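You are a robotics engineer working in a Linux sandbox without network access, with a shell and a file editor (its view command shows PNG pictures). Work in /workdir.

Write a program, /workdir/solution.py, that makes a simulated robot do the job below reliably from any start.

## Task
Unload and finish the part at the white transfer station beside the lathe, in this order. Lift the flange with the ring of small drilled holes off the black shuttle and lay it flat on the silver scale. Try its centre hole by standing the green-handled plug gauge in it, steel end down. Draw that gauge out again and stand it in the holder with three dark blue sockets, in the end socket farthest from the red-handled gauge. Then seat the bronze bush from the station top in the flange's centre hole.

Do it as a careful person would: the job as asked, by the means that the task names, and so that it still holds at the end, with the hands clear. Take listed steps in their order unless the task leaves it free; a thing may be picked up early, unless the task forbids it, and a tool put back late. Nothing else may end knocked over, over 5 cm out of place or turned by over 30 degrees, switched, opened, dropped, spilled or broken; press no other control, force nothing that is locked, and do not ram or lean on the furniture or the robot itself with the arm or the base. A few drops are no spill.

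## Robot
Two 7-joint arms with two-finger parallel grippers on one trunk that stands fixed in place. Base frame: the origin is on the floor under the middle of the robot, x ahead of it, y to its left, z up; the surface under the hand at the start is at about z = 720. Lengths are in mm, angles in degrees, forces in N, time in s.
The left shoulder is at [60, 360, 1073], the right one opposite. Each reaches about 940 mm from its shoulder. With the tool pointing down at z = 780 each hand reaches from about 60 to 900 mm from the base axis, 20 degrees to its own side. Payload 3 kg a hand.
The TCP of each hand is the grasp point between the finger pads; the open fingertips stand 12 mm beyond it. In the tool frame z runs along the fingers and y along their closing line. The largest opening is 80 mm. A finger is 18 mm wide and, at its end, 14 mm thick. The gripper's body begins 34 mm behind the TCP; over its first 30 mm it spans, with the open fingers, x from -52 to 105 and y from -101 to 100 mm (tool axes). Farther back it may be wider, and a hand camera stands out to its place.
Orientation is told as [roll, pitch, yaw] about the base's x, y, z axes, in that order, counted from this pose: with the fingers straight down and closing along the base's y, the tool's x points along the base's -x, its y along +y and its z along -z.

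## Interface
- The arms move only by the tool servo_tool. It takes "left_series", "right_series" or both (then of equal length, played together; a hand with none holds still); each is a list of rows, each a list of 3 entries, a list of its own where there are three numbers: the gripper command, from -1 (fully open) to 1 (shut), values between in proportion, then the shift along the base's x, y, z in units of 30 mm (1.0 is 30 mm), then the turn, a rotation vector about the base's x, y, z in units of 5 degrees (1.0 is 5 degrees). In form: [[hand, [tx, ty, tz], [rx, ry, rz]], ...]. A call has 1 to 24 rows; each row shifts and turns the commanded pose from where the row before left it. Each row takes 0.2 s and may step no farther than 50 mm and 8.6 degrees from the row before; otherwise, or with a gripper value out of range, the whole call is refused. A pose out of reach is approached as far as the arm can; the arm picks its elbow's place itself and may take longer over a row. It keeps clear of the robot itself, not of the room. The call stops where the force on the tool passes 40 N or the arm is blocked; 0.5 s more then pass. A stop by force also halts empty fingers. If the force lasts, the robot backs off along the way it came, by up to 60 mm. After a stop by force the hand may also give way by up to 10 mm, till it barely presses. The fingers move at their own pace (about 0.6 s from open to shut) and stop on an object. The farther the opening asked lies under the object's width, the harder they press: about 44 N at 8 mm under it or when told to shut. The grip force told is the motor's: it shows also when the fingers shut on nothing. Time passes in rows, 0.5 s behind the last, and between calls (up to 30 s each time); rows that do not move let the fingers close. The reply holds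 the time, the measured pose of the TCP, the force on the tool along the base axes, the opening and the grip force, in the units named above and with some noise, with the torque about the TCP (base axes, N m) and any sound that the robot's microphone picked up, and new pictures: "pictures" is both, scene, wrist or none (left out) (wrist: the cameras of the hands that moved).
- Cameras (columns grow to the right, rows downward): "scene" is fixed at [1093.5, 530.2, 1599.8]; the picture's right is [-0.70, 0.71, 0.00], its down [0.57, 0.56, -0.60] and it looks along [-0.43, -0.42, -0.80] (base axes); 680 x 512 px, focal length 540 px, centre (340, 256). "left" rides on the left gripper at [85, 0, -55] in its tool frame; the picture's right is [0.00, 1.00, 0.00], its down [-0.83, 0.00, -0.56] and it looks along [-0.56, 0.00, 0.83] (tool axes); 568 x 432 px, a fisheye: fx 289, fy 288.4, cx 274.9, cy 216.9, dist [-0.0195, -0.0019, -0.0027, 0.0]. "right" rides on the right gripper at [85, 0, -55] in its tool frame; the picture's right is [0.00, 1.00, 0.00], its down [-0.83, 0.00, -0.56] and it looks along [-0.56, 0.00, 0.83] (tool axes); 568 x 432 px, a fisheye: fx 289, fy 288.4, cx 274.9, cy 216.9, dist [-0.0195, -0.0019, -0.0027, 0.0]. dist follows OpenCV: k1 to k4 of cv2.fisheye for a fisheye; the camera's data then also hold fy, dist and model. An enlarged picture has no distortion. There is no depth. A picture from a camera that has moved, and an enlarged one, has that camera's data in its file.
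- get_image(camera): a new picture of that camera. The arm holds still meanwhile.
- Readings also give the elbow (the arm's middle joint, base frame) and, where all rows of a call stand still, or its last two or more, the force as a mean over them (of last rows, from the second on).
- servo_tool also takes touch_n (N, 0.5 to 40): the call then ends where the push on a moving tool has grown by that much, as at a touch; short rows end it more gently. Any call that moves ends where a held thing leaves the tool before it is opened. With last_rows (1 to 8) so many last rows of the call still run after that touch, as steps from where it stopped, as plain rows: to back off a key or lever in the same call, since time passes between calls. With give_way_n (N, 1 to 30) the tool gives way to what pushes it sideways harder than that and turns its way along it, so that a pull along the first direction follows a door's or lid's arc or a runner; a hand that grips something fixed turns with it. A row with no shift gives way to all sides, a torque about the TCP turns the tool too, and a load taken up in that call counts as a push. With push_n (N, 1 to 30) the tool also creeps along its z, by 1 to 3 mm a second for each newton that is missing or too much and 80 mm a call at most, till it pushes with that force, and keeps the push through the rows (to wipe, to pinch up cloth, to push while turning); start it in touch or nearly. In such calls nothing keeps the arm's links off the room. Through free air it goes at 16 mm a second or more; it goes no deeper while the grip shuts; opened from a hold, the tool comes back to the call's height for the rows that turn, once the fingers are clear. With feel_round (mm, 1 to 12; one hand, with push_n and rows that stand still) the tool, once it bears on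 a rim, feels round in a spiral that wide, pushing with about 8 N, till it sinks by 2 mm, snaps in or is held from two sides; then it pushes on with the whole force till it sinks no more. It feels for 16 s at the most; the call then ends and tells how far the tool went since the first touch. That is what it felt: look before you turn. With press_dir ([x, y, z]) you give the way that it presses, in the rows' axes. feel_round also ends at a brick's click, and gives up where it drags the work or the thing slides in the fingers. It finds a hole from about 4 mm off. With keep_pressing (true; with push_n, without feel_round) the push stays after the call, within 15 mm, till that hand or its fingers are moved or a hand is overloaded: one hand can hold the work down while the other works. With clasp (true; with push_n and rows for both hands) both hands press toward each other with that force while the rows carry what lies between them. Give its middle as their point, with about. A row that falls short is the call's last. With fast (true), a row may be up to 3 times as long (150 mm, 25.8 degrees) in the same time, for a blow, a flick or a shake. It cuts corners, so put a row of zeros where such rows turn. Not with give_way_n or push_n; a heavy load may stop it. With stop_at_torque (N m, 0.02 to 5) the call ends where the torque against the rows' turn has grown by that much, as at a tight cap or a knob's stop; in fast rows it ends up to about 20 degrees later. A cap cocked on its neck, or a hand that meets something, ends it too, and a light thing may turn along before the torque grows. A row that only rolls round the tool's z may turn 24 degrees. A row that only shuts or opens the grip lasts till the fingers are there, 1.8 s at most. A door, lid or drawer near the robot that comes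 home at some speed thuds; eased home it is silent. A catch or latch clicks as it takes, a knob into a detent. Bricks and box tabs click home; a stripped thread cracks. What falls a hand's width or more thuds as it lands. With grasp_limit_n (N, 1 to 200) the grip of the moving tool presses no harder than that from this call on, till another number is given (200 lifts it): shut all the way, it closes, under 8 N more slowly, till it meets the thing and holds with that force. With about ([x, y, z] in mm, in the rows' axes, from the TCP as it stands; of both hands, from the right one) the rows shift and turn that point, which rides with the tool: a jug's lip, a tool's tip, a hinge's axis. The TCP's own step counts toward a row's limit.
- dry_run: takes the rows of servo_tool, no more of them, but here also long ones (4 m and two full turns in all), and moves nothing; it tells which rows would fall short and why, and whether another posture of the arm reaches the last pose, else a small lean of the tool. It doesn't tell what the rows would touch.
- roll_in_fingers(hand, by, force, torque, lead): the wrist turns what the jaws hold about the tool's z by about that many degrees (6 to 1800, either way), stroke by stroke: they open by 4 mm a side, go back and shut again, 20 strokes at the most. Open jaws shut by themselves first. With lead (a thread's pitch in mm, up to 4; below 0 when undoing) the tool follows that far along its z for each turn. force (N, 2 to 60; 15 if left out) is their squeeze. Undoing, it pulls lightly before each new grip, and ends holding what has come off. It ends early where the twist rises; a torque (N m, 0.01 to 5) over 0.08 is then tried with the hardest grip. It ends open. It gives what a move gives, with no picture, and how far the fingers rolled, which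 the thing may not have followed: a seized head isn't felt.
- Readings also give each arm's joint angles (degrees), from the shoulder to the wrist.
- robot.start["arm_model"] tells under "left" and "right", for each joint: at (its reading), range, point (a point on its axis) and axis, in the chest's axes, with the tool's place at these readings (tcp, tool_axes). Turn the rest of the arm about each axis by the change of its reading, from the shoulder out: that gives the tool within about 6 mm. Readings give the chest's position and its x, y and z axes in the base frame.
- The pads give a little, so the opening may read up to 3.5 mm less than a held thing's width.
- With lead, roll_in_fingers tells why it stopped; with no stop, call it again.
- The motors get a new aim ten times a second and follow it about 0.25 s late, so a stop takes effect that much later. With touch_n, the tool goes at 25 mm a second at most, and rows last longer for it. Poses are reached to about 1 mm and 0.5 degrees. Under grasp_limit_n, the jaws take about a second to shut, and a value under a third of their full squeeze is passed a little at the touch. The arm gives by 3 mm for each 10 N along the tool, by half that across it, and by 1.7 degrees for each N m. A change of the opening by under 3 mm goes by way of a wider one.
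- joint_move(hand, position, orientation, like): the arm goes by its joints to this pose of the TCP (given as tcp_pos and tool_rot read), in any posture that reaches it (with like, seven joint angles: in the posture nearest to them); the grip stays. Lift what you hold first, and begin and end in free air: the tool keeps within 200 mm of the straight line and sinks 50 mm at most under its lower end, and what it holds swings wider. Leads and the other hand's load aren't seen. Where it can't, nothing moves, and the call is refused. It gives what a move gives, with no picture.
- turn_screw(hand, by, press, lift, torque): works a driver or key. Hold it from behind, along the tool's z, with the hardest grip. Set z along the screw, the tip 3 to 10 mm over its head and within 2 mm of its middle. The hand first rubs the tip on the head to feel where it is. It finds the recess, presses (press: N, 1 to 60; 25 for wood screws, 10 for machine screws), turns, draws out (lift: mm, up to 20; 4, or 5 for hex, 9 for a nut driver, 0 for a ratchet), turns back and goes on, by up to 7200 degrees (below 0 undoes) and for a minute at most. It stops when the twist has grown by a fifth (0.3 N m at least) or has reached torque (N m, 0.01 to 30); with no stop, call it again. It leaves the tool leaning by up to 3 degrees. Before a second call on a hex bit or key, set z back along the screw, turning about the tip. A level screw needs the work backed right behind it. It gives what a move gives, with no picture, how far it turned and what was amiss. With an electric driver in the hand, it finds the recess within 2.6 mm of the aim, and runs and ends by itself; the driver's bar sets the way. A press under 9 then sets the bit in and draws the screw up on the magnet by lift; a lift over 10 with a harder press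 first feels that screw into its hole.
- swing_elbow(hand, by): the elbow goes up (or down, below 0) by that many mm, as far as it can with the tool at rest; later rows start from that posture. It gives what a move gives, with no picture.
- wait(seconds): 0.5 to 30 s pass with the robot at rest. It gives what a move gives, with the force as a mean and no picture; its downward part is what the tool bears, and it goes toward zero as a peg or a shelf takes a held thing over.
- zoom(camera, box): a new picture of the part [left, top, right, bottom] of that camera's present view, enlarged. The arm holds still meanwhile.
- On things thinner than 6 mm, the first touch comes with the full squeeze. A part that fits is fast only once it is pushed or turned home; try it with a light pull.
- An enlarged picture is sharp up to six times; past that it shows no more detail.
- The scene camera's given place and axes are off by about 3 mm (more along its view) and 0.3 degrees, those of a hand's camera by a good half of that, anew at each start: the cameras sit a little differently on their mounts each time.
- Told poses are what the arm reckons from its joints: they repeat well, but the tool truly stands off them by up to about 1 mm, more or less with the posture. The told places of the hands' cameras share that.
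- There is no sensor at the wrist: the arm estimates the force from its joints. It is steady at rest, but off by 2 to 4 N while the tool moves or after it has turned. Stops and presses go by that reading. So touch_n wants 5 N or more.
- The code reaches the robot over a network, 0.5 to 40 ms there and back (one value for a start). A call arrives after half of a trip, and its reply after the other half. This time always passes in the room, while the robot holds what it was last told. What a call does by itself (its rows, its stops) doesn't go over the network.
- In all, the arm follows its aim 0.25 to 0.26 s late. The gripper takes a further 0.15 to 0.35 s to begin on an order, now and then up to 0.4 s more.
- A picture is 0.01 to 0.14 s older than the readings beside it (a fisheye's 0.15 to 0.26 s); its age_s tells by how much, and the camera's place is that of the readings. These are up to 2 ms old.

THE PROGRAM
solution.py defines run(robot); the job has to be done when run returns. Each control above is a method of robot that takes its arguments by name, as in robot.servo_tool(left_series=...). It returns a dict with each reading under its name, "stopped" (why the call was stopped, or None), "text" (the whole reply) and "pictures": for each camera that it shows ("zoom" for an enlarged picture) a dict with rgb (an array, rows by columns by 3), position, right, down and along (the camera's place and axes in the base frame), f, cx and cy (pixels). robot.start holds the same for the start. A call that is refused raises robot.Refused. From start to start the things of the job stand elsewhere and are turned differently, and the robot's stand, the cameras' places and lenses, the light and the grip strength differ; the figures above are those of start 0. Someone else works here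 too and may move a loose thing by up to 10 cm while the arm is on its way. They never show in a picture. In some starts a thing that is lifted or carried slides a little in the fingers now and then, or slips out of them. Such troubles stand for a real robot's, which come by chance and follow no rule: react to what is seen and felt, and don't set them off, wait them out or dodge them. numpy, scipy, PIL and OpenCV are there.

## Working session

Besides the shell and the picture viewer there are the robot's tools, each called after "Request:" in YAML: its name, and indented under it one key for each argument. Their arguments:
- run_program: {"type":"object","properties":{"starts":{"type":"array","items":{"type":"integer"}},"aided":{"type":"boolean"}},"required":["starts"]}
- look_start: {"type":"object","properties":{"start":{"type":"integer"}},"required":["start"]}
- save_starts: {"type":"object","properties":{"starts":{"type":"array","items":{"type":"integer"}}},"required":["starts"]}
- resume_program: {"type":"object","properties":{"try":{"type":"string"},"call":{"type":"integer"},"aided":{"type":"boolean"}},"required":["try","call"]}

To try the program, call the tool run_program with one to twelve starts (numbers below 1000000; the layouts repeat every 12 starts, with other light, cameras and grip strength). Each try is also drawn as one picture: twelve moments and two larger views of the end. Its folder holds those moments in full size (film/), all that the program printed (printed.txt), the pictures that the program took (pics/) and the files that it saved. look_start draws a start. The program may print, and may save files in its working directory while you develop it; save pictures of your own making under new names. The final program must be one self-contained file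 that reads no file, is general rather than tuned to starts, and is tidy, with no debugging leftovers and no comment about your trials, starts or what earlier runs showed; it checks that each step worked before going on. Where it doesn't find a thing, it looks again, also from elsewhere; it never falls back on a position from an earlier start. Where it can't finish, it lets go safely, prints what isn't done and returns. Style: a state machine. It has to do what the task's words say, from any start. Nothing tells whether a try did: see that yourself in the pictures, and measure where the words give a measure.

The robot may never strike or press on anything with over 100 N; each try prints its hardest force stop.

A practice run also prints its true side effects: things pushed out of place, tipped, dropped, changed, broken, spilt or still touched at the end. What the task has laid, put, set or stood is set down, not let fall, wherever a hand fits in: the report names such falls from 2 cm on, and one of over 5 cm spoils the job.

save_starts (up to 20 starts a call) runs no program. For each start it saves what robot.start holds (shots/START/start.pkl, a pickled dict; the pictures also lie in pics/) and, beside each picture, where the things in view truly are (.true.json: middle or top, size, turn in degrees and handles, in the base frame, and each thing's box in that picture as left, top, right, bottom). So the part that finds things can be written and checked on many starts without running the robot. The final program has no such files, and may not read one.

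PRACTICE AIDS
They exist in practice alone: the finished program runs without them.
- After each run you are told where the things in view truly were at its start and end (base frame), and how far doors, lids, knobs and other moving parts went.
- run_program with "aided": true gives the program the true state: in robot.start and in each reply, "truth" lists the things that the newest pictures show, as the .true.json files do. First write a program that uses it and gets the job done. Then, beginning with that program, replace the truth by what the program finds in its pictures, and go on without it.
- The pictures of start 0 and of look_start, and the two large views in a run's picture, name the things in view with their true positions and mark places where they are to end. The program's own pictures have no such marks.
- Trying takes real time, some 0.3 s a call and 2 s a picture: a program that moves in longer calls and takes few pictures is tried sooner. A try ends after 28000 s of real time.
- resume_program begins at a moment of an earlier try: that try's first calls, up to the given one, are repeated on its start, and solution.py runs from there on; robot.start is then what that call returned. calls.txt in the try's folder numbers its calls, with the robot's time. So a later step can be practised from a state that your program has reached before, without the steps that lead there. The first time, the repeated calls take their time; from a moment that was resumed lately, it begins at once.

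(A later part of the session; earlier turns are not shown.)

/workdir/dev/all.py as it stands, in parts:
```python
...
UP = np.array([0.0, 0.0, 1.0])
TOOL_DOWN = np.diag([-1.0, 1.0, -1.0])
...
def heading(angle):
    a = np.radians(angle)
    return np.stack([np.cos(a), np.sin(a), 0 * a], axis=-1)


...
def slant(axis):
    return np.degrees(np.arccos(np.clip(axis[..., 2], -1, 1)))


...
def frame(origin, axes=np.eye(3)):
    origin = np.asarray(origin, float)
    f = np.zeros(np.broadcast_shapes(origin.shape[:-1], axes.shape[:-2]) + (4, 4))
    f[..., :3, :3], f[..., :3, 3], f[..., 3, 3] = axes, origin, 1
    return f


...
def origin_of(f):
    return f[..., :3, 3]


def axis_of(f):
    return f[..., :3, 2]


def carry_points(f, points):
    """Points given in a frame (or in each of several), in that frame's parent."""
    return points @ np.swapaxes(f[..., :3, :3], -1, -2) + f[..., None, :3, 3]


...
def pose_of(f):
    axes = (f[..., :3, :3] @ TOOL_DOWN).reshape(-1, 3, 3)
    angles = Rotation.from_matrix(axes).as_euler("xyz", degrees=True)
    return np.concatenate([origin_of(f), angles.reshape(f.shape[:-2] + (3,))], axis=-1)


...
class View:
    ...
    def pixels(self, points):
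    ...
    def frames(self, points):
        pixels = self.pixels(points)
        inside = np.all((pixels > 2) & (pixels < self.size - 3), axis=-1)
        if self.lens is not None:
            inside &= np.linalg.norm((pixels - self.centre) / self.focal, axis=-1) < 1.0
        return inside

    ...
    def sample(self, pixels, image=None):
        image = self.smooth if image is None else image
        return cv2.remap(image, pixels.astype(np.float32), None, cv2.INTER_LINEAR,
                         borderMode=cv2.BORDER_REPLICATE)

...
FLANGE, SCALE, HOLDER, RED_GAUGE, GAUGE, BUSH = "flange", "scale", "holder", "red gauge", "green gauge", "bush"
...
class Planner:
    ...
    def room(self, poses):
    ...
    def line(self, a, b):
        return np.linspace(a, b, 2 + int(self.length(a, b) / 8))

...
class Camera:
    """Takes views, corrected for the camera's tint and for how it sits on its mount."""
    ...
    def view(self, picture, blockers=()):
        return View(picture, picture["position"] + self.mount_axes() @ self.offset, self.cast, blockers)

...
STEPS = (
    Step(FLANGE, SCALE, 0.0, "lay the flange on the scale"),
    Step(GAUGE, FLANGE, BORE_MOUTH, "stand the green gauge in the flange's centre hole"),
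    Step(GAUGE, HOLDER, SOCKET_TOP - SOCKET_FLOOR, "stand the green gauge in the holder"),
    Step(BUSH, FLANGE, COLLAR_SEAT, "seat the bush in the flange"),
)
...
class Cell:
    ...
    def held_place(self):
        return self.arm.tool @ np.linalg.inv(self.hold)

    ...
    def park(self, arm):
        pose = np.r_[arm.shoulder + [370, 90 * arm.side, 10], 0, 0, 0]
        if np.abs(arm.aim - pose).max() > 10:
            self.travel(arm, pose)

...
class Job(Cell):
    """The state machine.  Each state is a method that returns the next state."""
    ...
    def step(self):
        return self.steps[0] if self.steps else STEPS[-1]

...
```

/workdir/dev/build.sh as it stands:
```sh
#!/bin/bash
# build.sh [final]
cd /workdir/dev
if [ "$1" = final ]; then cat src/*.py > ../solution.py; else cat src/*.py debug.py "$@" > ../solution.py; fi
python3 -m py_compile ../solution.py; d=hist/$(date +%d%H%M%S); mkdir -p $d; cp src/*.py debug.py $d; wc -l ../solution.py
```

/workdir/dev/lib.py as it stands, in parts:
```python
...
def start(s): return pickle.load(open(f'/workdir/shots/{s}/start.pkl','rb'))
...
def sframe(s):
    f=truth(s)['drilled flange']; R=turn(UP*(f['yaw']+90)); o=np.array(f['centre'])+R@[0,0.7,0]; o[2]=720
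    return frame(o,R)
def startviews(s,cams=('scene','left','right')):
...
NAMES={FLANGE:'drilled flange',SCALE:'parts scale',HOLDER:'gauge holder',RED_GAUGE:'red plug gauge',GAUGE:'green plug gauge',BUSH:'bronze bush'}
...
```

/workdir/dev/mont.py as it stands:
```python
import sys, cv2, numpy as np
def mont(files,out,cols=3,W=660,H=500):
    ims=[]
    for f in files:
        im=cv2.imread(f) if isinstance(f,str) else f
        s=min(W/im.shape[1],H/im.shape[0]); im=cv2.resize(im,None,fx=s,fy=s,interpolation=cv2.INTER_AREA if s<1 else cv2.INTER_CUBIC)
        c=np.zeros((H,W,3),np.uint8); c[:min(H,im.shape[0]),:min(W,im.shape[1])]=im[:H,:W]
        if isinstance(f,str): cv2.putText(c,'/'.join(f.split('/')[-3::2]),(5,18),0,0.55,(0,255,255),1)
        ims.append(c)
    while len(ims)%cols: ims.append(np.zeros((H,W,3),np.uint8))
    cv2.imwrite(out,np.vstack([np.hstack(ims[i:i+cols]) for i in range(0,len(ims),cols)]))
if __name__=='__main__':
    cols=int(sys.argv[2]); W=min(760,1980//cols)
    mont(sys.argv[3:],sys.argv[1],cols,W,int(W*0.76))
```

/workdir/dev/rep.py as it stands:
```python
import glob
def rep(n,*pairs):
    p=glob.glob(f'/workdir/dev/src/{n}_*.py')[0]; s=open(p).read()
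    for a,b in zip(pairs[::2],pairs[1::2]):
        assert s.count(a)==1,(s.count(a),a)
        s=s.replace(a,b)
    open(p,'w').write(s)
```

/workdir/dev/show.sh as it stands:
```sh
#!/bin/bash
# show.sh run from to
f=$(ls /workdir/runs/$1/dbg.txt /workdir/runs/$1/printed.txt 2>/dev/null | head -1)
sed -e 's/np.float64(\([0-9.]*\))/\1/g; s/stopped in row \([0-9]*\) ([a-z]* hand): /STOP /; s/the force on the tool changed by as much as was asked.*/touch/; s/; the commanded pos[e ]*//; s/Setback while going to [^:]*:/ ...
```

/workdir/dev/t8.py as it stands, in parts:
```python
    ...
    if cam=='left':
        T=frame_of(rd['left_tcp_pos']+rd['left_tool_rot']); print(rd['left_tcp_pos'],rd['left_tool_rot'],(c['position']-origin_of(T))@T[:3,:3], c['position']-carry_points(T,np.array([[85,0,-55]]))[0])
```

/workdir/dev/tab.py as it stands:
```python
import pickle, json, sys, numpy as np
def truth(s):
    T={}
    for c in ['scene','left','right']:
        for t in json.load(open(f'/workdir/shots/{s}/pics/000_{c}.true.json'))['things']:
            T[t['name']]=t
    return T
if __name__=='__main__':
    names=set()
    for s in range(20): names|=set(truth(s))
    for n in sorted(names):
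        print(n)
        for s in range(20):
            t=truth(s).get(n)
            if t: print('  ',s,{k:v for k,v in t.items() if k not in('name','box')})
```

View /tmp/m.png

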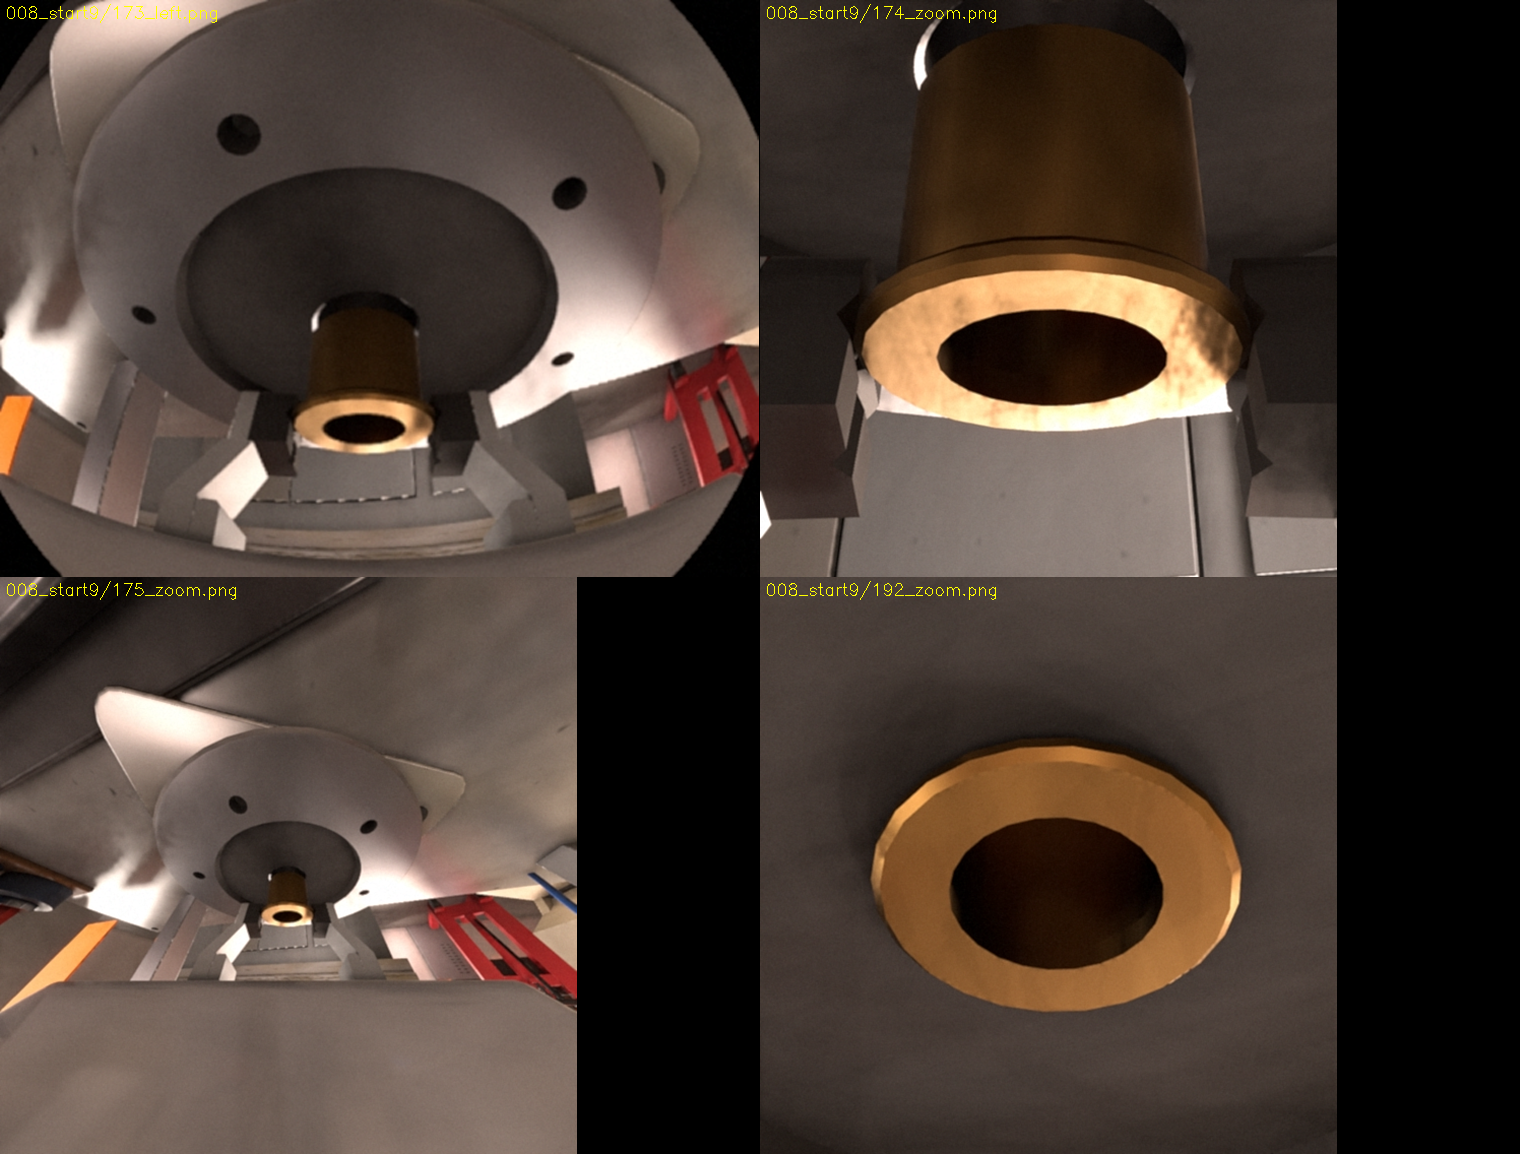

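```bash
cd /workdir; W=150 dev/show.sh 009_start5 15 80 | head -48; echo; grep -B3 -A3 "did not get through" runs/009_start0/printed.txt runs/009_start3/printed.txt -h | cut -c1-260
```

```text
== #20 t=45 cpu=8 carry [flange -> scale] right at [737.2 -298.3 847.9 0.1 13.6 90.2] w 75.3
 hold #23 [-0.3 51.2 20. 0. 0. -0. ] flange [788.9 -407.2 825.2] tilt 7.4 err [-1.1 0.8 0.2] tt 8 [0.82, 0.78]
 TRUTH moved parts scale [790.0, -547.0, 729.0] -> [717.0, -528.0, 729.0] tilt 0
== #24 t=51 cpu=9 align [flange -> scale] right at [737.7 -553.6 805.2 0.6 -0.3 98. ] w 75.3
 hold #25 [-0.1 50.9 20. 0. 0. -0. ] flange [788.1 -546.4 800.7] tilt 0.7 err [-0.9 -0.4 0.7] tt 1 [0.79, 0.78]
== #31 t=58 cpu=10 lower [flange -> scale] right at [739.1 -553.4 762.4 0.5 0. 98. ] w 75.3
 #32 right {'touch_n': 10.0} [739.9, -553.4, 757.9] [-0.4, -0.2, 98.0] F [-3.2, 1.8, 1.4] w 75.3 STOP touch
== #32 t=60 cpu=10 release [flange -> scale] right at [739.9 -553.4 757.9 -0.4 -0.2 98. ] w 75.3
== #34 t=64 cpu=10 verify [flange -> scale] right at [739.8 -553.5 802.4 -0.4 -0.2 98. ] w 80.0
 inspect #38 flange [790.8 -546.1 755.2] tilt 2.2 err [-0.2 -0.1 1.2] tt 0 [0.63, 0.63]
Done: lay the flange on the scale.
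== #38 t=69 cpu=11 locate [G -> flange] right at [789.2 -545.7 974. 0. 0.1 98. ] w 80.0
 plan right hold [0. 0. 92. 0. 20. 0.] pose [375.6 -415. 812. -0. 20. 10.8] spot None cost 6.1 (0.1s)
 plan right hold [0. 0. 92. 0. 20. 0.] pose [376.9 -415.8 812. 0. 20. 1.9] spot None cost 4.5 (0.1s)
== #41 t=77 cpu=12 approach [G -> flange] right at [376.5 -415.1 974.1 -0.1 0. 10.8] w 80.0
 inspect #44 G [376.4 -415.7 777.5] tilt 0.0 err [1.4 0.3 0.5] tt 0 [0.93, 0.95]
== #44 t=80 cpu=12 grip [G -> flange] right at [377.6 -416.5 856.1 0. 19.7 2.1] w 49.9
 #51 right {'touch_n': 10.0} [376.5, -415.7, 812.9] [0.0, 20.4, 2.1] F [-0.5, 1.9, 0.8] w 49.9 
SETBACK the G is not in the fingers.
== #55 t=96 cpu=12 recover [G -> flange] right at [375.7 -415.3 861.1 0. 20. 2.1] w 0.0
 TRUTH moved green plug gauge [419.0, -418.0, 771.0] -> [462.0, -430.0, 733.0] tilt 94
== #57 t=100 cpu=12 locate [G -> flange] right at [375.5 -415.4 906.1 0. 20. 2.1] w 49.5
 review #59: G [459.7 -430.7 739.6] tilt 94.2 err [-2.3 -0.7 6.6] tt 94 g1.0
 plan right hold [0. 0. 85. 0. -50. 0.] pose [486.9 -434.4 737.6 -3.5 44.2 -9.9] spot [531. -461.1 720. ] cost 76.9 (1.2s)
 review #62: scale [719.3 -524.1 729. ] tilt 0.0 err [2.3 3.9 0. ] tt 0 g1.8
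 plan right hold [0. 0. 85. 0. -50. 0.] pose [486.9 -434.4 737.6 -3.5 44.2 -9.9] spot [531. -461.1 720. ] cost 76.8 (1.2s)
== #62 t=106 cpu=17 approach [G -> flange] right at [402.7 -423. 974.3 0.1 0. -9.9] w 49.5
 review #64: G [463.7 -430.2 732.8] tilt 92.9 err [1.7 -0.2 -0.2] tt 94 g0.5
 inspect #65 G [464. -430.1 732.7] tilt 93.4 err [2. -0.1 -0.3] tt 94 [0.95, 0.95]
== #65 t=113 cpu=18 grip [G -> flange] right at [486.1 -434.2 782.3 -3.8 44. -10.3] w 49.5
 #69 right {'touch_n': 10.0} [491.7, -433.9, 736.6] [-3.2, 43.4, -9.3] F [-1.3, -0.6, -0.3] w 49.5 STOP touch
 #70 right {'touch_n': 14} [491.3, -433.5, 736.3] [-2.6, 43.2, -9.1] F [1.1, 1.6, 2.3] w 49.9 STOP touch
SETBACK the fingers met something before they were round the G.
== #70 t=121 cpu=18 recover [G -> flange] right at [491.3 -433.5 736.3 -2.6 43.2 -9.1] w 49.9
== #72 t=124 cpu=18 locate [G -> flange] right at [491.3 -433.9 780.7 -2.8 43.2 -9.3] w 49.5
SETBACK no hand can take the G there.
== #72 t=124 cpu=24 recover [G -> flange] right at [491.3 -433.9 780.7 -2.8 43.2 -9.3] w 49.5
== #74 t=133 cpu=24 locate [G -> flange] right at [491.4 -433.5 825.7 -2.8 43.2 -9.3] w 49.5
 review #76: G [459.8 -430.5 740.8] tilt 94.9 err [-2.2 -0.5 7.8] tt 94 g1.0
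 review #77: G [493.1 -457.3 768.7] tilt 89.3 err [31.1 -27.3 35.7] tt 94 g2.0
 plan right hold [0. 0. 85. 0. -25. 0.] pose [520.1 -462.6 769. -10.3 64. -20.4] spot [531. -461.1 720. ] cost 55.8 (1.2s)
 review #79: G [458.9 -430.3 746.5] tilt 97.2 err [-3.1 -0.3 13.5] tt 94 g1.0
 plan right hold [0. 0. 85. 0. -50. 0.] pose [485.9 -434.1 743. -7.7 47. -12.9] spot [531. -461.1 720. ] cost 79.4 (1.2s)
== #79 t=144 cpu=30 approach [G -> flange] right at [436.9 -445.9 974.4 -0.2 0.1 -20.4] w 49.5

    hold #164 [ 0.5 -0.4 31.   0.1  5.   0. ] bush [ 708.8 -107.1  937.6] tilt 5.6 err [-0.2  0.9  0.6] true tilt 5 [0.6, 0.94]
    route right [782, -1, 965, -10, 4, 68] [776, 27, 907, -9, 1, 61] [694, 42, 801, 0, 5, 60] room -14 (0.2s)
      #166 right {} [714.7, 42.4, 837.6] [-1.9, 5.9, 62.2] F [6.3, -1.9, 1.6] w 35.0 stopped in row 16 (right hand): the force on the tool passed its limit at 43 N (the readings are fro 
Setback while going to seat the bush in the flange: the right arm did not get through (stopped in row 16 (right hand): the force on the tool passed its limit at 43 N (the readings are from after the stop); the commanded pose is now the measured one).
== #166 t=265 cpu=35 recover [bush -> flange] right at [714.7  42.4 837.6  -1.9   5.9  62.2] w 35.0
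== #167 t=267 cpu=35 carry [bush -> flange] right at [714.5  42.4 881.6  -2.    5.8  62.2] w 35.0
    route right [694, 42, 801, 0, 5, 60] room -13 (0.0s)
--
    plan left hold [ 0.  0. 31.  0. 28.  0.] pose [657.4   5.5 751.    0.   28.   80. ] spot None cost 24.2 (0.2s)
    route right [659, 6, 1083, 0, -12, -10] [430, -450, 1083, 0, 0, 0] room 20 (0.0s)
      #157 right {} [456.0, -400.3, 1080.5] [0.2, -1.6, -0.8] F [0.8, 0.8, 1.0] w 56.0 stopped in row 19 (right hand): the arm was blocked (forearm on something outside); the commanded po 
Setback while going to seat the bush in the flange: the right arm did not get through (stopped in row 19 (right hand): the arm was blocked (forearm on something outside); the commanded pose is now the measured one).
== #157 t=254 cpu=28 recover [bush -> flange] right at [ 456.  -400.3 1080.5    0.2   -1.6   -0.8] w 56.0
== #159 t=257 cpu=28 locate [bush -> flange] right at [ 455.7 -400.4 1125.4    0.2   -1.6   -0.8] w 56.0
    plan left hold [ 0.  0. 31.  0. 28.  0.] pose [657.4   5.5 751.    0.   28.   80. ] spot None cost 24.2 (0.2s)
    route right [430, -450, 1083, 0, 0, 0] room 54 (0.0s)
      #160 right {} [452.5, -404.9, 1116.4] [-0.2, -1.2, -0.4] F [0.7, 0.8, 0.5] w 56.0 stopped in row 3 (right hand): the arm was blocked (forearm on something outside); the commanded pos 
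Setback while going to seat the bush in the flange: the right arm did not get through (stopped in row 3 (right hand): the arm was blocked (forearm on something outside); the commanded pose is now the measured one).
== #160 t=259 cpu=29 recover [bush -> flange] right at [ 452.5 -404.9 1116.4   -0.2   -1.2   -0.4] w 56.0
== #162 t=262 cpu=29 locate [bush -> flange] right at [ 452.1 -405.1 1161.2   -0.2   -1.2   -0.4] w 56.0
    plan left hold [ 0.  0. 31.  0. 28.  0.] pose [657.4   5.5 751.    0.   28.   80. ] spot None cost 24.2 (0.2s)
    route right [430, -450, 1083, 0, 0, 0] room 54 (0.0s)
      #163 right {} [446.1, -417.9, 1137.4] [-0.2, -0.9, -0.5] F [-0.3, 0.7, -0.1] w 56.0 stopped in row 4 (right hand): the arm was blocked (forearm on something outside); the commanded pos 
Setback while going to seat the bush in the flange: the right arm did not get through (stopped in row 4 (right hand): the arm was blocked (forearm on something outside); the commanded pose is now the measured one).
== #163 t=263 cpu=29 recover [bush -> flange] right at [ 446.1 -417.9 1137.4   -0.2   -0.9   -0.5] w 56.0
== #165 t=266 cpu=29 locate [bush -> flange] right at [ 445.9 -418.  1182.6   -0.2   -0.9   -0.5] w 56.0
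    plan left hold [ 0.  0. 31.  0. 28.  0.] pose [657.4   5.5 751.    0.   28.   80. ] spot None cost 24.2 (0.2s)
    route right [430, -450, 1083, 0, 0, 0] room 54 (0.0s)
      #166 right {} [443.0, -426.0, 1151.8] [-0.5, -0.4, -0.4] F [-0.6, 0.0, 0.3] w 56.0 stopped in row 4 (right hand): the arm was blocked (forearm on something outside); the commanded pos 
Setback while going to seat the bush in the flange: the right arm did not get through (stopped in row 4 (right hand): the arm was blocked (forearm on something outside); the commanded pose is now the measured one).
== #166 t=268 cpu=29 recover [bush -> flange] right at [ 443.  -426.  1151.8   -0.5   -0.4   -0.4] w 56.0
== #168 t=271 cpu=29 locate [bush -> flange] right at [ 442.  -425.9 1197.8   -0.4   -0.5   -0.4] w 56.0
    plan left hold [ 0.  0. 31.  0. 28.  0.] pose [657.4   5.5 751.    0.   28.   80. ] spot None cost 24.2 (0.2s)
    route right [430, -450, 1083, 0, 0, 0] room 54 (0.0s)
      #169 right {} [438.9, -431.4, 1160.0] [-0.7, 0.1, -0.1] F [-0.3, 1.7, 1.3] w 56.0 stopped in row 4 (right hand): the arm was blocked (forearm on something outside); the commanded pos 
Setback while going to seat the bush in the flange: the right arm did not get through (stopped in row 4 (right hand): the arm was blocked (forearm on something outside); the commanded pose is now the measured one).
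== #169 t=272 cpu=29 recover [bush -> flange] right at [ 438.9 -431.4 1160.    -0.7    0.1   -0.1] w 56.0
== #171 t=275 cpu=29 locate [bush -> flange] right at [ 438.2 -432.  1205.5   -0.6    0.    -0.2] w 56.0
    plan left hold [ 0.  0. 31.  0. 28.  0.] pose [657.4   5.5 751.    0.   28.   80. ] spot None cost 24.2 (0.2s)
    route right [430, -450, 1083, 0, 0, 0] room 54 (0.0s)
      #172 right {} [435.6, -439.9, 1143.4] [-0.3, 0.3, 0.2] F [1.1, 0.8, 0.4] w 56.0 stopped in row 5 (right hand): the arm was blocked (forearm on something outside); the commanded pos 
Setback while going to seat the bush in the flange: the right arm did not get through (stopped in row 5 (right hand): the arm was blocked (forearm on something outside); the commanded pose is now the measured one).
== #172 t=278 cpu=30 recover [bush -> flange] right at [ 435.6 -439.9 1143.4   -0.3    0.3    0.2] w 56.0
== #174 t=281 cpu=30 locate [bush -> flange] right at [ 435.1 -439.6 1188.7   -0.3    0.4    0.1] w 56.0
    plan left hold [ 0.  0. 31.  0. 28.  0.] pose [657.4   5.5 751.    0.   28.   80. ] spot None cost 24.2 (0.3s)
```

```bash
cd /workdir; ls shots/3/pics runs/009_start3/film | head -30 | tr '\n' ' '; python3 - <<'E'
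import sys; sys.path.insert(0,'dev')
from lib import *
import json,glob
for s in range(20):
    S=np.linalg.inv(sframe(s)); out={}
    for n,t in truth(s).items():
        if n in NAMES.values() or 'bore' in n or 'socket' in n or 'tare' in n or n=='shuttle': continue
        c=t.get('centre') or t.get('top'); out[n]=np.rint(carry_points(S,np.array([c]))[0]).tolist()
    print(s,out)
ims=[cv2.resize(cv2.imread(glob.glob(f'shots/{s}/pics/*scene.png')[0]),(400,301)) for s in range(12)]
im=np.vstack([np.hstack(ims[i:i+4]) for i in (0,4,8)]); cv2.imwrite('/tmp/m.png',(255*(im/255.)**0.6).astype(np.uint8))
E
```

```text
runs/009_start3/film: 00_0s.png 01_32s.png 02_50s.png 03_76s.png 04_101s.png 05_124s.png 06_156s.png 07_203s.png 08_249s.png 09_313s.png 10_382s.png 11_426s.png  shots/3/pics: 000_left.json 000_left.png 000_left.true.json 000_right.json 000_right.png 000_right.true.json 000_scene.json 000_scene.png 000_scene.true.json 0 {}
1 {}
2 {}
3 {}
4 {}
5 {}
6 {}
7 {}
8 {}
9 {}
10 {}
11 {}
12 {}
13 {}
14 {}
15 {}
16 {}
17 {}
18 {}
19 {}
```

View /tmp/m.png

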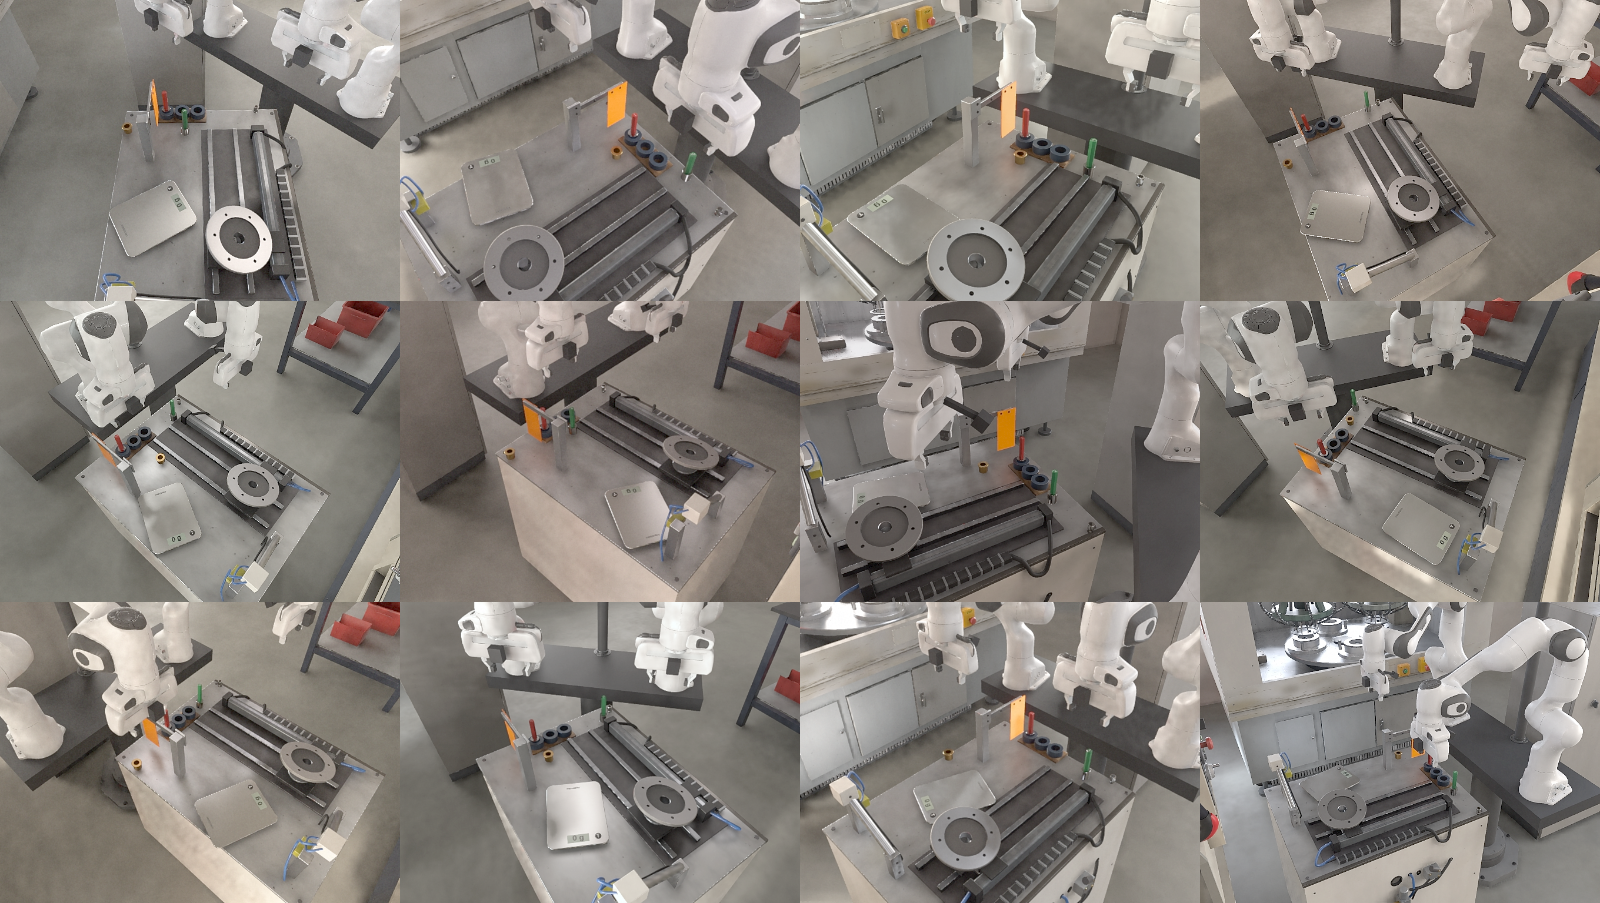

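```bash
cd /workdir; python3 - <<'E'
import sys; sys.path.insert(0,'dev')
from lib import *
ims=[]
for s in (0,3,4,5,6,7,9,1):
    S=sframe(s); v=startviews(s,('scene',))[0]
    xs=np.arange(-1500,500,5.); ys=np.arange(400,-1600,-5.)
    g=np.stack(np.broadcast_arrays(xs,ys[:,None],-720.),-1); P=carry_points(S,g.reshape(-1,3)).reshape(g.shape)
    im=v.sample(v.pixels(P))*v.frames(P)[...,None]; im=(255*(im[...,::-1].clip(0,255)/255)**0.45).astype(np.uint8).copy()
    for x in range(-1400,500,200): cv2.line(im,((x+1500)//5,0),((x+1500)//5,8),(0,255,255)); cv2.putText(im,str(x//100),((x+1500)//5-10,20),0,0.35,(0,255,255))
    for y in range(-1400,400,200): cv2.line(im,(0,(400-y)//5),(8,(400-y)//5),(0,255,255)); cv2.putText(im,str(y//100),(10,(400-y)//5+3),0,0.35,(0,255,255))
    for x in range(-1400,500,200):
        for y in range(-1400,400,200): cv2.circle(im,((x+1500)//5,(400-y)//5),1,(0,255,255))
    sh=carry_points(np.linalg.inv(S),np.array([[60,-360,0],[60,360,0.]]))
    for p in sh: cv2.circle(im,(int(p[0]+1500)//5,int(400-p[1])//5),6,(0,0,255))
    print(s,sh[:,:2].round().tolist()); ims.append(im)
cv2.imwrite('/tmp/m.png',np.vstack([np.hstack(ims[:4]),np.hstack(ims[4:])]))
for s in range(12): d=start(s); print(s,d['right_tcp_pos'],d['right_elbow'],d['left_tcp_pos'],d['left_elbow'],carry_points(np.linalg.inv(sframe(s)),np.array([[60,-360,0.]])).round()[0,:2])
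E
```

```text
0 [[-1052.0, 2.0], [-543.0, 511.0]]
3 [[-1002.0, 3.0], [-493.0, 512.0]]
4 [[-730.0, -60.0], [-730.0, 660.0]]
5 [[-730.0, -60.0], [-730.0, 660.0]]
6 [[-1002.0, 3.0], [-493.0, 512.0]]
7 [[-1002.0, 3.0], [-493.0, 512.0]]
9 [[-1002.0, 3.0], [-493.0, 512.0]]
1 [[-780.0, -510.0], [-780.0, 210.0]]
0 [582.5, -114.4, 1075.2] [159.1, -314.9, 1381.1] [481.7, 281.1, 1105.2] [16.0, 353.9, 1396.9] [-1052.     2.]
1 [505.5, -151.9, 1105.0] [76.0, -346.0, 1399.1] [471.1, 243.2, 1098.7] [14.1, 353.0, 1396.0] [-780. -510.]
2 [487.4, -199.5, 1089.5] [44.9, -348.9, 1398.9] [538.5, 229.5, 1079.0] [88.9, 346.2, 1397.9] [-780. -410.]
3 [515.7, -181.2, 1028.0] [98.9, -340.9, 1397.1] [327.4, 683.4, 1039.1] [40.9, 336.0, 1398.0] [-1002.     3.]
4 [422.5, -468.1, 1044.9] [-11.8, -333.9, 1389.9] [538.1, -101.9, 998.3] [214.0, 225.9, 1328.0] [-730.  -60.]
5 [449.3, -517.0, 1089.5] [13.9, -344.0, 1395.9] [483.0, -44.2, 1008.0] [165.0, 273.1, 1369.9] [-730.  -60.]
6 [588.0, -136.0, 1052.7] [164.1, -319.0, 1379.9] [588.1, 377.9, 1095.8] [118.0, 361.9, 1393.9] [-1002.     3.]
7 [657.2, -116.7, 1083.5] [219.0, -302.1, 1352.1] [511.1, 352.2, 1021.7] [70.1, 359.9, 1398.9] [-1002.     3.]
8 [488.8, -178.1, 1019.8] [79.9, -344.9, 1399.0] [588.9, 349.8, 1066.9] [125.9, 359.1, 1393.1] [-780. -510.]
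9 [630.3, -105.5, 1081.3] [200.0, -304.1, 1362.9] [531.1, 317.0, 1038.8] [82.9, 354.0, 1399.1] [-1002.     3.]
10 [632.2, -122.7, 1095.9] [195.1, -309.0, 1366.0] [533.7, 267.4, 1100.0] [71.1, 350.8, 1399.0] [-780. -510.]
11 [538.6, -178.1, 1075.4] [103.9, -339.9, 1396.1] [536.9, 251.7, 1006.4] [111.0, 345.1, 1394.9] [-780. -510.]
```

View /tmp/m.png

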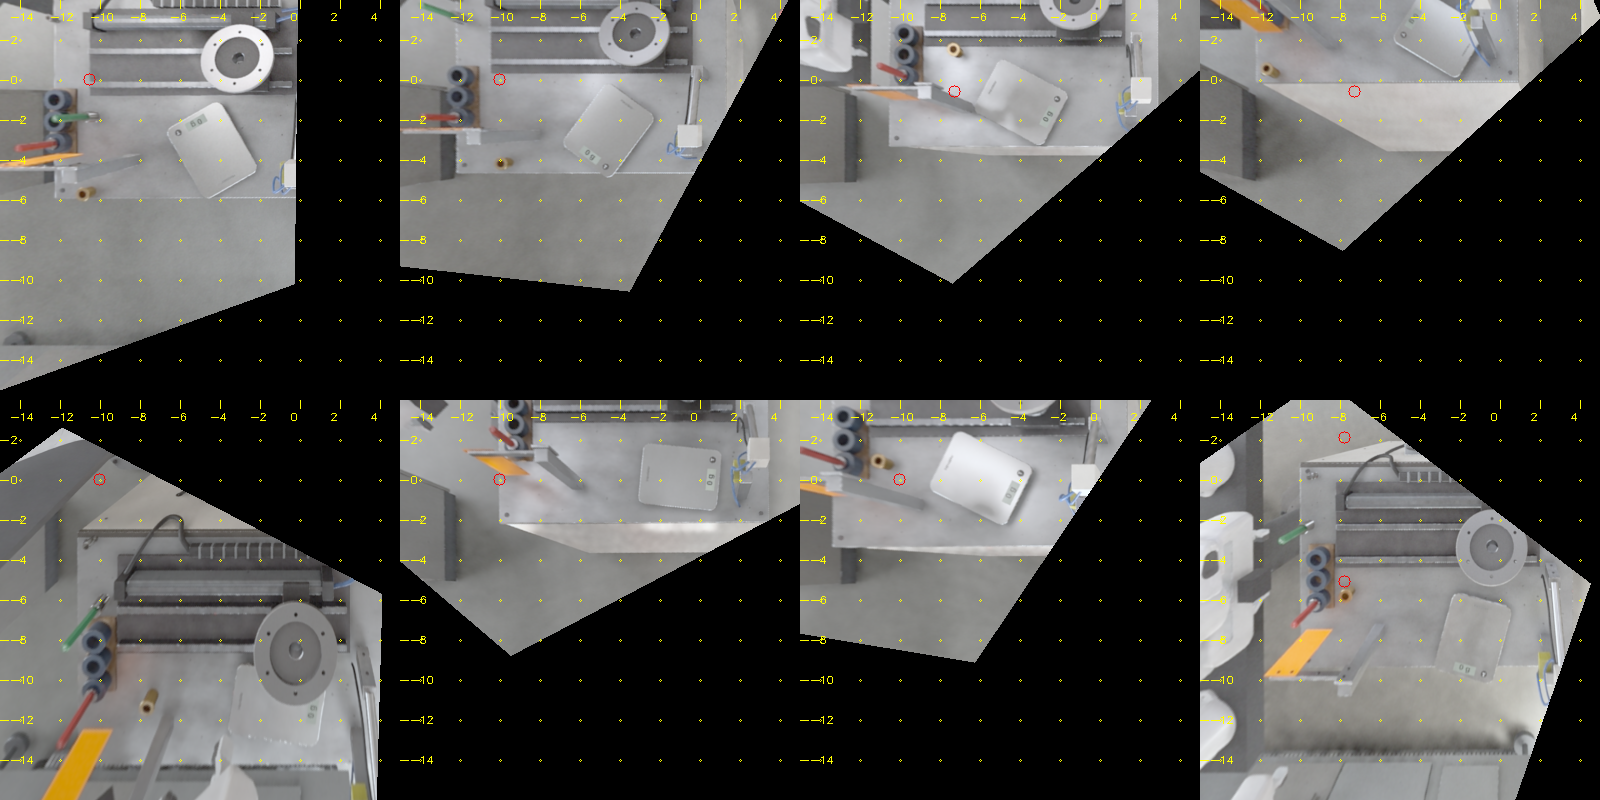

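```bash
cd /workdir; ls runs/009_start3 dev; python3 - <<'E'
import sys; sys.path.insert(0,'dev')
from lib import *
d=start(3); print(d['arm_model']['right']); print(d['left_joint angles'],d['right_joint angles'])
E
python3 dev/mont.py /tmp/m.png 3 runs/009_start3/film/{07*,08*,09*} runs/009_start5/film/11* runs/009_start11/film/11* runs/009_start10/film/01*; python3 -c "
import cv2;im=cv2.imread('/tmp/m.png');cv2.imwrite('/tmp/m.png',cv2.resize(im,None,fx=0.65,fy=0.65))"
```

```text
dev:
a.png
all.py
b.png
base.py
build.sh
debug.py
e1.py
geo.py
hist
lib.py
m0.png
m1.png
mont.py
o1.txt
o2.txt
rep.py
show.sh
sim.py
src
t1.py
t10.py
t11.py
t12.py
t13.py
t14.py
t15.py
t16.py
t17.py
t2.py
t3.py
t4.py
t5.py
t6.py
t7.py
t8.py
t9.py
tab.py

runs/009_start3:
calls.txt
film
film.png
log.pkl
pics
printed.txt
solution.py
{'at': [15.71, -6.99, 5.63, 133.38, 0.75, 53.62, 20.8], 'range': [[-164.0, 164.0], [-99.0, 99.0], [-164.0, 164.0], [6.0, 174.0], [-164.0, 164.0], [-33.0, 179.0], [-209.0, 119.0]], 'point': [[60.0, -360.0, 0.0], [60.0, -360.0, 0.0], [23.0, -370.4, 313.6], [99.2, -340.6, 323.6], [433.4, -212.3, 162.0], [433.4, -212.3, 162.0], [515.7, -181.2, 55.0]], 'axis': [[0.0, 0.0, 1.0], [-0.2707, 0.9627, 0.0], [-0.1172, -0.033, 0.9926], [-0.3632, 0.9316, -0.0119], [0.7523, 0.2857, -0.5937], [-0.3559, 0.9345, -0.0014], [-0.0001, -0.0015, -1.0]], 'slides': [False, False, False, False, False, False, False], 'tcp': [515.7, -181.3, -45.0], 'tool_axes': [[-1.0, -0.0009, 0.0001], [-0.0009, 1.0, -0.0015], [-0.0001, -0.0015, -1.0]]}
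[-50.5, -20.0, 0.2, 144.9, 0.1, 55.1, -50.4] [15.7, -7.0, 5.6, 133.4, 0.8, 53.6, 20.8]
```

View /tmp/m.png

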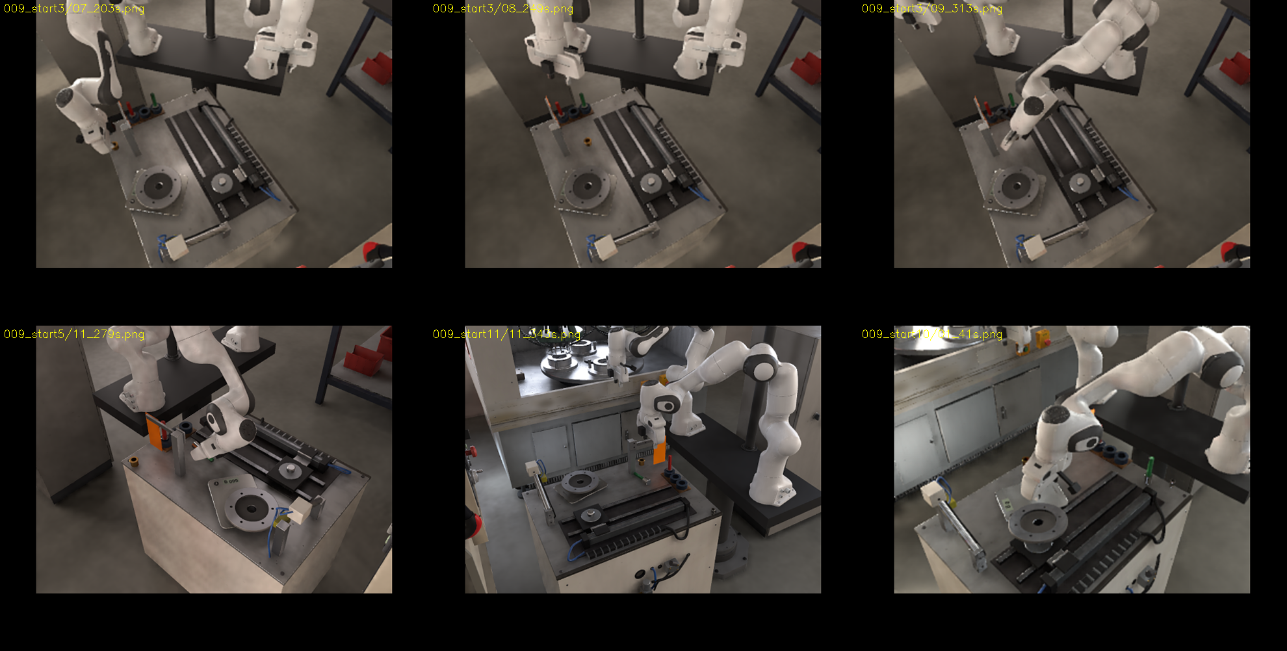

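```bash
cd /workdir/dev; cat > debug.py <<'E'


# ================= development wrapper
import pickle, time, functools, traceback, builtins, base64, zlib, re
np.set_printoptions(precision=1,suppress=True,linewidth=200,legacy='1.25')
NAMES={FLANGE:'drilled flange',SCALE:'parts scale',HOLDER:'gauge holder',RED_GAUGE:'red plug gauge',GAUGE:'green plug gauge',BUSH:'bronze bush'}
HALF={FLANGE:16,SCALE:9,HOLDER:16.5,RED_GAUGE:57.5,GAUGE:57.5,BUSH:14}
DBG=[]; RESUME=None; EXPERIMENT=None
def dbg(*a): DBG.append(' '.join(str(x) for x in a))
def print(*a): dbg(*a)
def say(*a): dbg(*a); builtins.print(*a)
class Spy:
    def __init__(s,r,start=None):
        s.r=r; s.start=start or r.start; s.Refused=r.Refused; s.T={}; s.n=0; s.clock=0; s.fresh=set(); s.eat(r.start)
    def eat(s,rep):
        if rep.get('truth'): s.fresh=set()
        for t in rep.get('truth') or []:
            o=s.T.get(t['name']); s.fresh.add(t['name']); t['held']=t['name']==NAMES.get(JOB and JOB.held)
            if o and 'centre' in t and np.abs(np.subtract(t['centre'],o['centre'])).max()>2.5 and not t['held'] and 'tare' not in t['name']:
                dbg('      TRUTH','put' if o.get('held') else 'moved',t['name'],o['centre'],'->',t['centre'],'tilt',t.get('tilt'))
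            s.T[t['name']]=t
    def __getattr__(s,k):
        f=getattr(s.r,k)
        def g(**kw):
            rep=f(**kw); s.n+=1; s.eat(rep); s.clock=rep.get('clock',s.clock); s.last=rep
            LOG.append(('call',s.n,k,kw,{a:b for a,b in rep.items() if a not in('pictures','truth')}))
            for p in (rep.get('pictures') or {}).values(): p['call']=s.n
            if k=='servo_tool':
                h='left' if 'left_series' in kw else 'right'; o=' '.join('%s=%s'%(a,b) for a,b in kw.items() if 'series' not in a and a!='press_dir')
                snd=[l for l in rep['text'].split('\n') if 'sound' in l or 'heard' in l or 'first touch' in l]
                if rep['stopped'] or o or snd: dbg('      #%d'%s.n,h,o,np.array(rep[h+'_tcp_pos']+rep[h+'_tool_rot']),'F',np.array(rep[h+'_contact_force']),'w',rep[h+'_width'],(rep['stopped'] or '')[:130],snd or '')
            return rep
        return g
JOB=None; LOG=[]
def versus(name,place):
    t=JOB.robot.T.get(NAMES[name]); c=carry_points(place,UP[None]*HALF[name])[0]
    return '%s %s tilt %.1f'%(name,c,slant(axis_of(place)))+(' err %s true tilt %s%s'%(c-t['centre'],t['tilt'],'' if NAMES[name] in JOB.robot.fresh else ' (old)') if t else '')
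def wrapm(cls,name,after=None,before=None):
    f=getattr(cls,name,None)
    if not f: return
    @functools.wraps(f)
    def g(self,*a,**k):
        b=before(self,*a,**k) if before else None
        t=time.process_time(); r=f(self,*a,**k)
        if after: after(self,r,b,time.process_time()-t,*a,**k)
        return r
    setattr(cls,name,g)
def freeze(x,j):
    if isinstance(x,Arm): return ('@arm',j.arms.index(x))
    if isinstance(x,tuple) and hasattr(x,'_fields'): return ('@nt',type(x).__name__,{k:freeze(v,j) for k,v in x._asdict().items()})
    if isinstance(x,Counter): return ('@counter',[(freeze(k,j),v) for k,v in x.items()])
    if isinstance(x,list): return [freeze(v,j) for v in x]
    if isinstance(x,dict): return {k:freeze(v,j) for k,v in x.items()}
    return None if isinstance(x,View) or callable(x) else copy.deepcopy(x)
def thaw(x,j):
    if isinstance(x,tuple) and x and isinstance(x[0],str):
        if x[0]=='@arm': return j.arms[x[1]]
        if x[0]=='@nt':
            if x[1]=='Step': return next(s for s in STEPS if (s.thing,s.support)==(x[2]['thing'],x[2]['support']))
            c=globals()[x[1]]; return c(*[thaw(x[2].get(k),j) for k in c._fields])
        if x[0]=='@counter': return Counter({thaw(k,j):v for k,v in x[1]})
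    if isinstance(x,list): return [thaw(v,j) for v in x]
    if isinstance(x,dict): return {k:thaw(v,j) for k,v in x.items()}
    return x
def parts(j): return [j,j.bench,*j.arms,j.scene,*j.eyes.values()]
def snapshot(j):
    return [{k:freeze(v,j) for k,v in o.__dict__.items() if k not in('robot','arms','eyes','scene','bench','first','balls','column')} for o in parts(j)]
def restore(robot,snap):
    c=Camera.__init__
    def init(s,robot,name,arm=None): s.robot=robot
    Camera.__init__=init; j=Job(robot); Camera.__init__=c
    for o,d in zip(parts(j),snap): o.__dict__.update({k:thaw(v,j) for k,v in d.items()})
    return j
def state_hook(nm):
    def b(self):
        dbg('== #%d t=%.0f cpu=%.0f %s [%s -> %s] %s at %s'%(self.robot.n,self.robot.clock,time.process_time(),nm,self.step.thing,self.step.support,self.arm.name,self.arm.pose),'w',self.arm.width)
        LOG.append(('state',self.robot.n,nm,snapshot(self),dict(self.robot.T)))
    return b
for nm in 'survey locate approach grip lift carry align lower insert release press_home verify recover finish give_up nudge'.split(): wrapm(Job,nm,before=state_hook(nm))
def _rev(self,r,b,t,view,names):
    ch=[n for n in self.places if n not in b[0] or self.places[n] is not b[0][n]]
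    for n in ch:
        t_=JOB.robot.T.get(NAMES[n]); e=np.linalg.norm(carry_points(self.places[n],UP[None]*HALF[n])[0]-t_['centre']) if t_ else 0
        if n not in b[0] or n in b[1] or np.linalg.norm(origin_of(self.places[n])-origin_of(b[0][n]))>5 or e>5: dbg('    review #%s: %s g%.1f'%(view.call,versus(n,self.places[n]),self.grains[n]))
    if self.missing-b[1]: dbg('    review #%s: now missing'%view.call,self.missing-b[1])
    if t>6: dbg('    review took %.1f'%t)
wrapm(Bench,'review',_rev,lambda self,*a:(dict(self.places),set(self.missing)))
TR=[]
wrapm(Bench,'track',lambda self,r,b,t,*a,**k:TR.append(round(float(r.score),2)))
wrapm(Cell,'inspect',lambda self,r,b,t,n,*a:dbg('    inspect #%d'%self.robot.n,versus(n,r),TR[:6]),lambda *a:TR.clear())
wrapm(Job,'measure_hold',lambda self,r,b,t,*a:dbg('    hold #%d'%self.robot.n,pose_of(self.hold),versus(self.held,self.held_place()),TR[:6]),lambda *a:TR.clear())
wrapm(Job,'make_plan',lambda self,r,b,t:dbg('    plan',r.arm.name,'hold',pose_of(r.hold),'pose',r.pose,'spot',None if r.spot is None else pose_of(r.spot@frame([0,0,0],TOOL_DOWN)),'cost %.1f (%.1fs)'%(r.cost,t)))
wrapm(Planner,'route',lambda self,r,b,t,*a:dbg('    route',self.build.name,r and ' '.join(str(np.rint(c).astype(int).tolist()) for c in r[1:]),'room %.0f'%min(self.room(self.line(a,b)).min() for a,b in zip(r,r[1:])) if r else '','(%.1fs)'%t))
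def _view(self,r,b,t,picture,blockers=()):
    r.call=picture.get('call',0)
    if JOB: LOG.append(('view',r.call,self.name,{**{k:v for k,v in picture.items() if k!='rgb'},'png':cv2.imencode('.png',picture['rgb'])[1]},snapshot(JOB),{k:JOB.robot.T[k] for k in JOB.robot.fresh}))
wrapm(Camera,'view',_view)
def run(robot):
    global JOB
    try:
        if RESUME:
            st,n,nm,snap,T=pickle.loads(zlib.decompress(base64.b64decode(RESUME)))
            spy=Spy(robot,st); spy.n=n; spy.T=T; JOB=restore(spy,snap); JOB.survey=getattr(JOB,nm)
        else: JOB=Job(Spy(robot))
        if EXPERIMENT: EXPERIMENT(JOB)
        else: JOB.run()
    except Exception: say(traceback.format_exc())
    finally:
        pickle.dump(({k:v for k,v in JOB.robot.start.items() if k!='pictures'},LOG),open('log.pkl','wb'))
        open('dbg.txt','w').write('\n'.join(DBG)+'\n')
        builtins.print('cpu %.0f'%time.process_time(),dict(Counter(re.sub('^[^:]*: ','',l)[:60] for l in DBG if l.startswith('Setback'))),[l[:40] for l in DBG if l.startswith(('Not done','The '))])
E
cat > mkres.py <<'E'
"""mkres.py run call [state] -> resume.py"""
import pickle,sys,zlib,base64
st,L=pickle.load(open(f'/workdir/runs/{sys.argv[1]}/log.pkl','rb'))
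e=[e for e in L if e[0]=='state' and e[1]==int(sys.argv[2])][0]
open('/workdir/dev/resume.py','w').write('RESUME=%r\n'%base64.b64encode(zlib.compress(pickle.dumps((st,e[1],(sys.argv[3:] or [e[2]])[0],e[3],e[4])))))
print(e[1:3])
E
python3 - <<'E'
from rep import rep
rep(80,"pose = np.r_[arm.shoulder + [370, 90 * arm.side, 10], 0, 0, 0]","pose = np.r_[arm.shoulder + 520 * heading(20.0 * arm.side) + 10 * UP, 0, 0, 0]")
E
cat > x1.py <<'E'
def EXPERIMENT(j):
    j.steps=[STEPS[0],STEPS[3]]
    l=j.lower
    j.lower=lambda: (state_hook('lower')(j) if j.held==BUSH else l())
    j.run()
E
bash build.sh x1.py; df -h /workdir | tail -1; du -sh /workdir/runs
```

```text
1649 ../solution.py
/dev/vda        252G  2.4G   79G   3% /
952M	/workdir/runs
```

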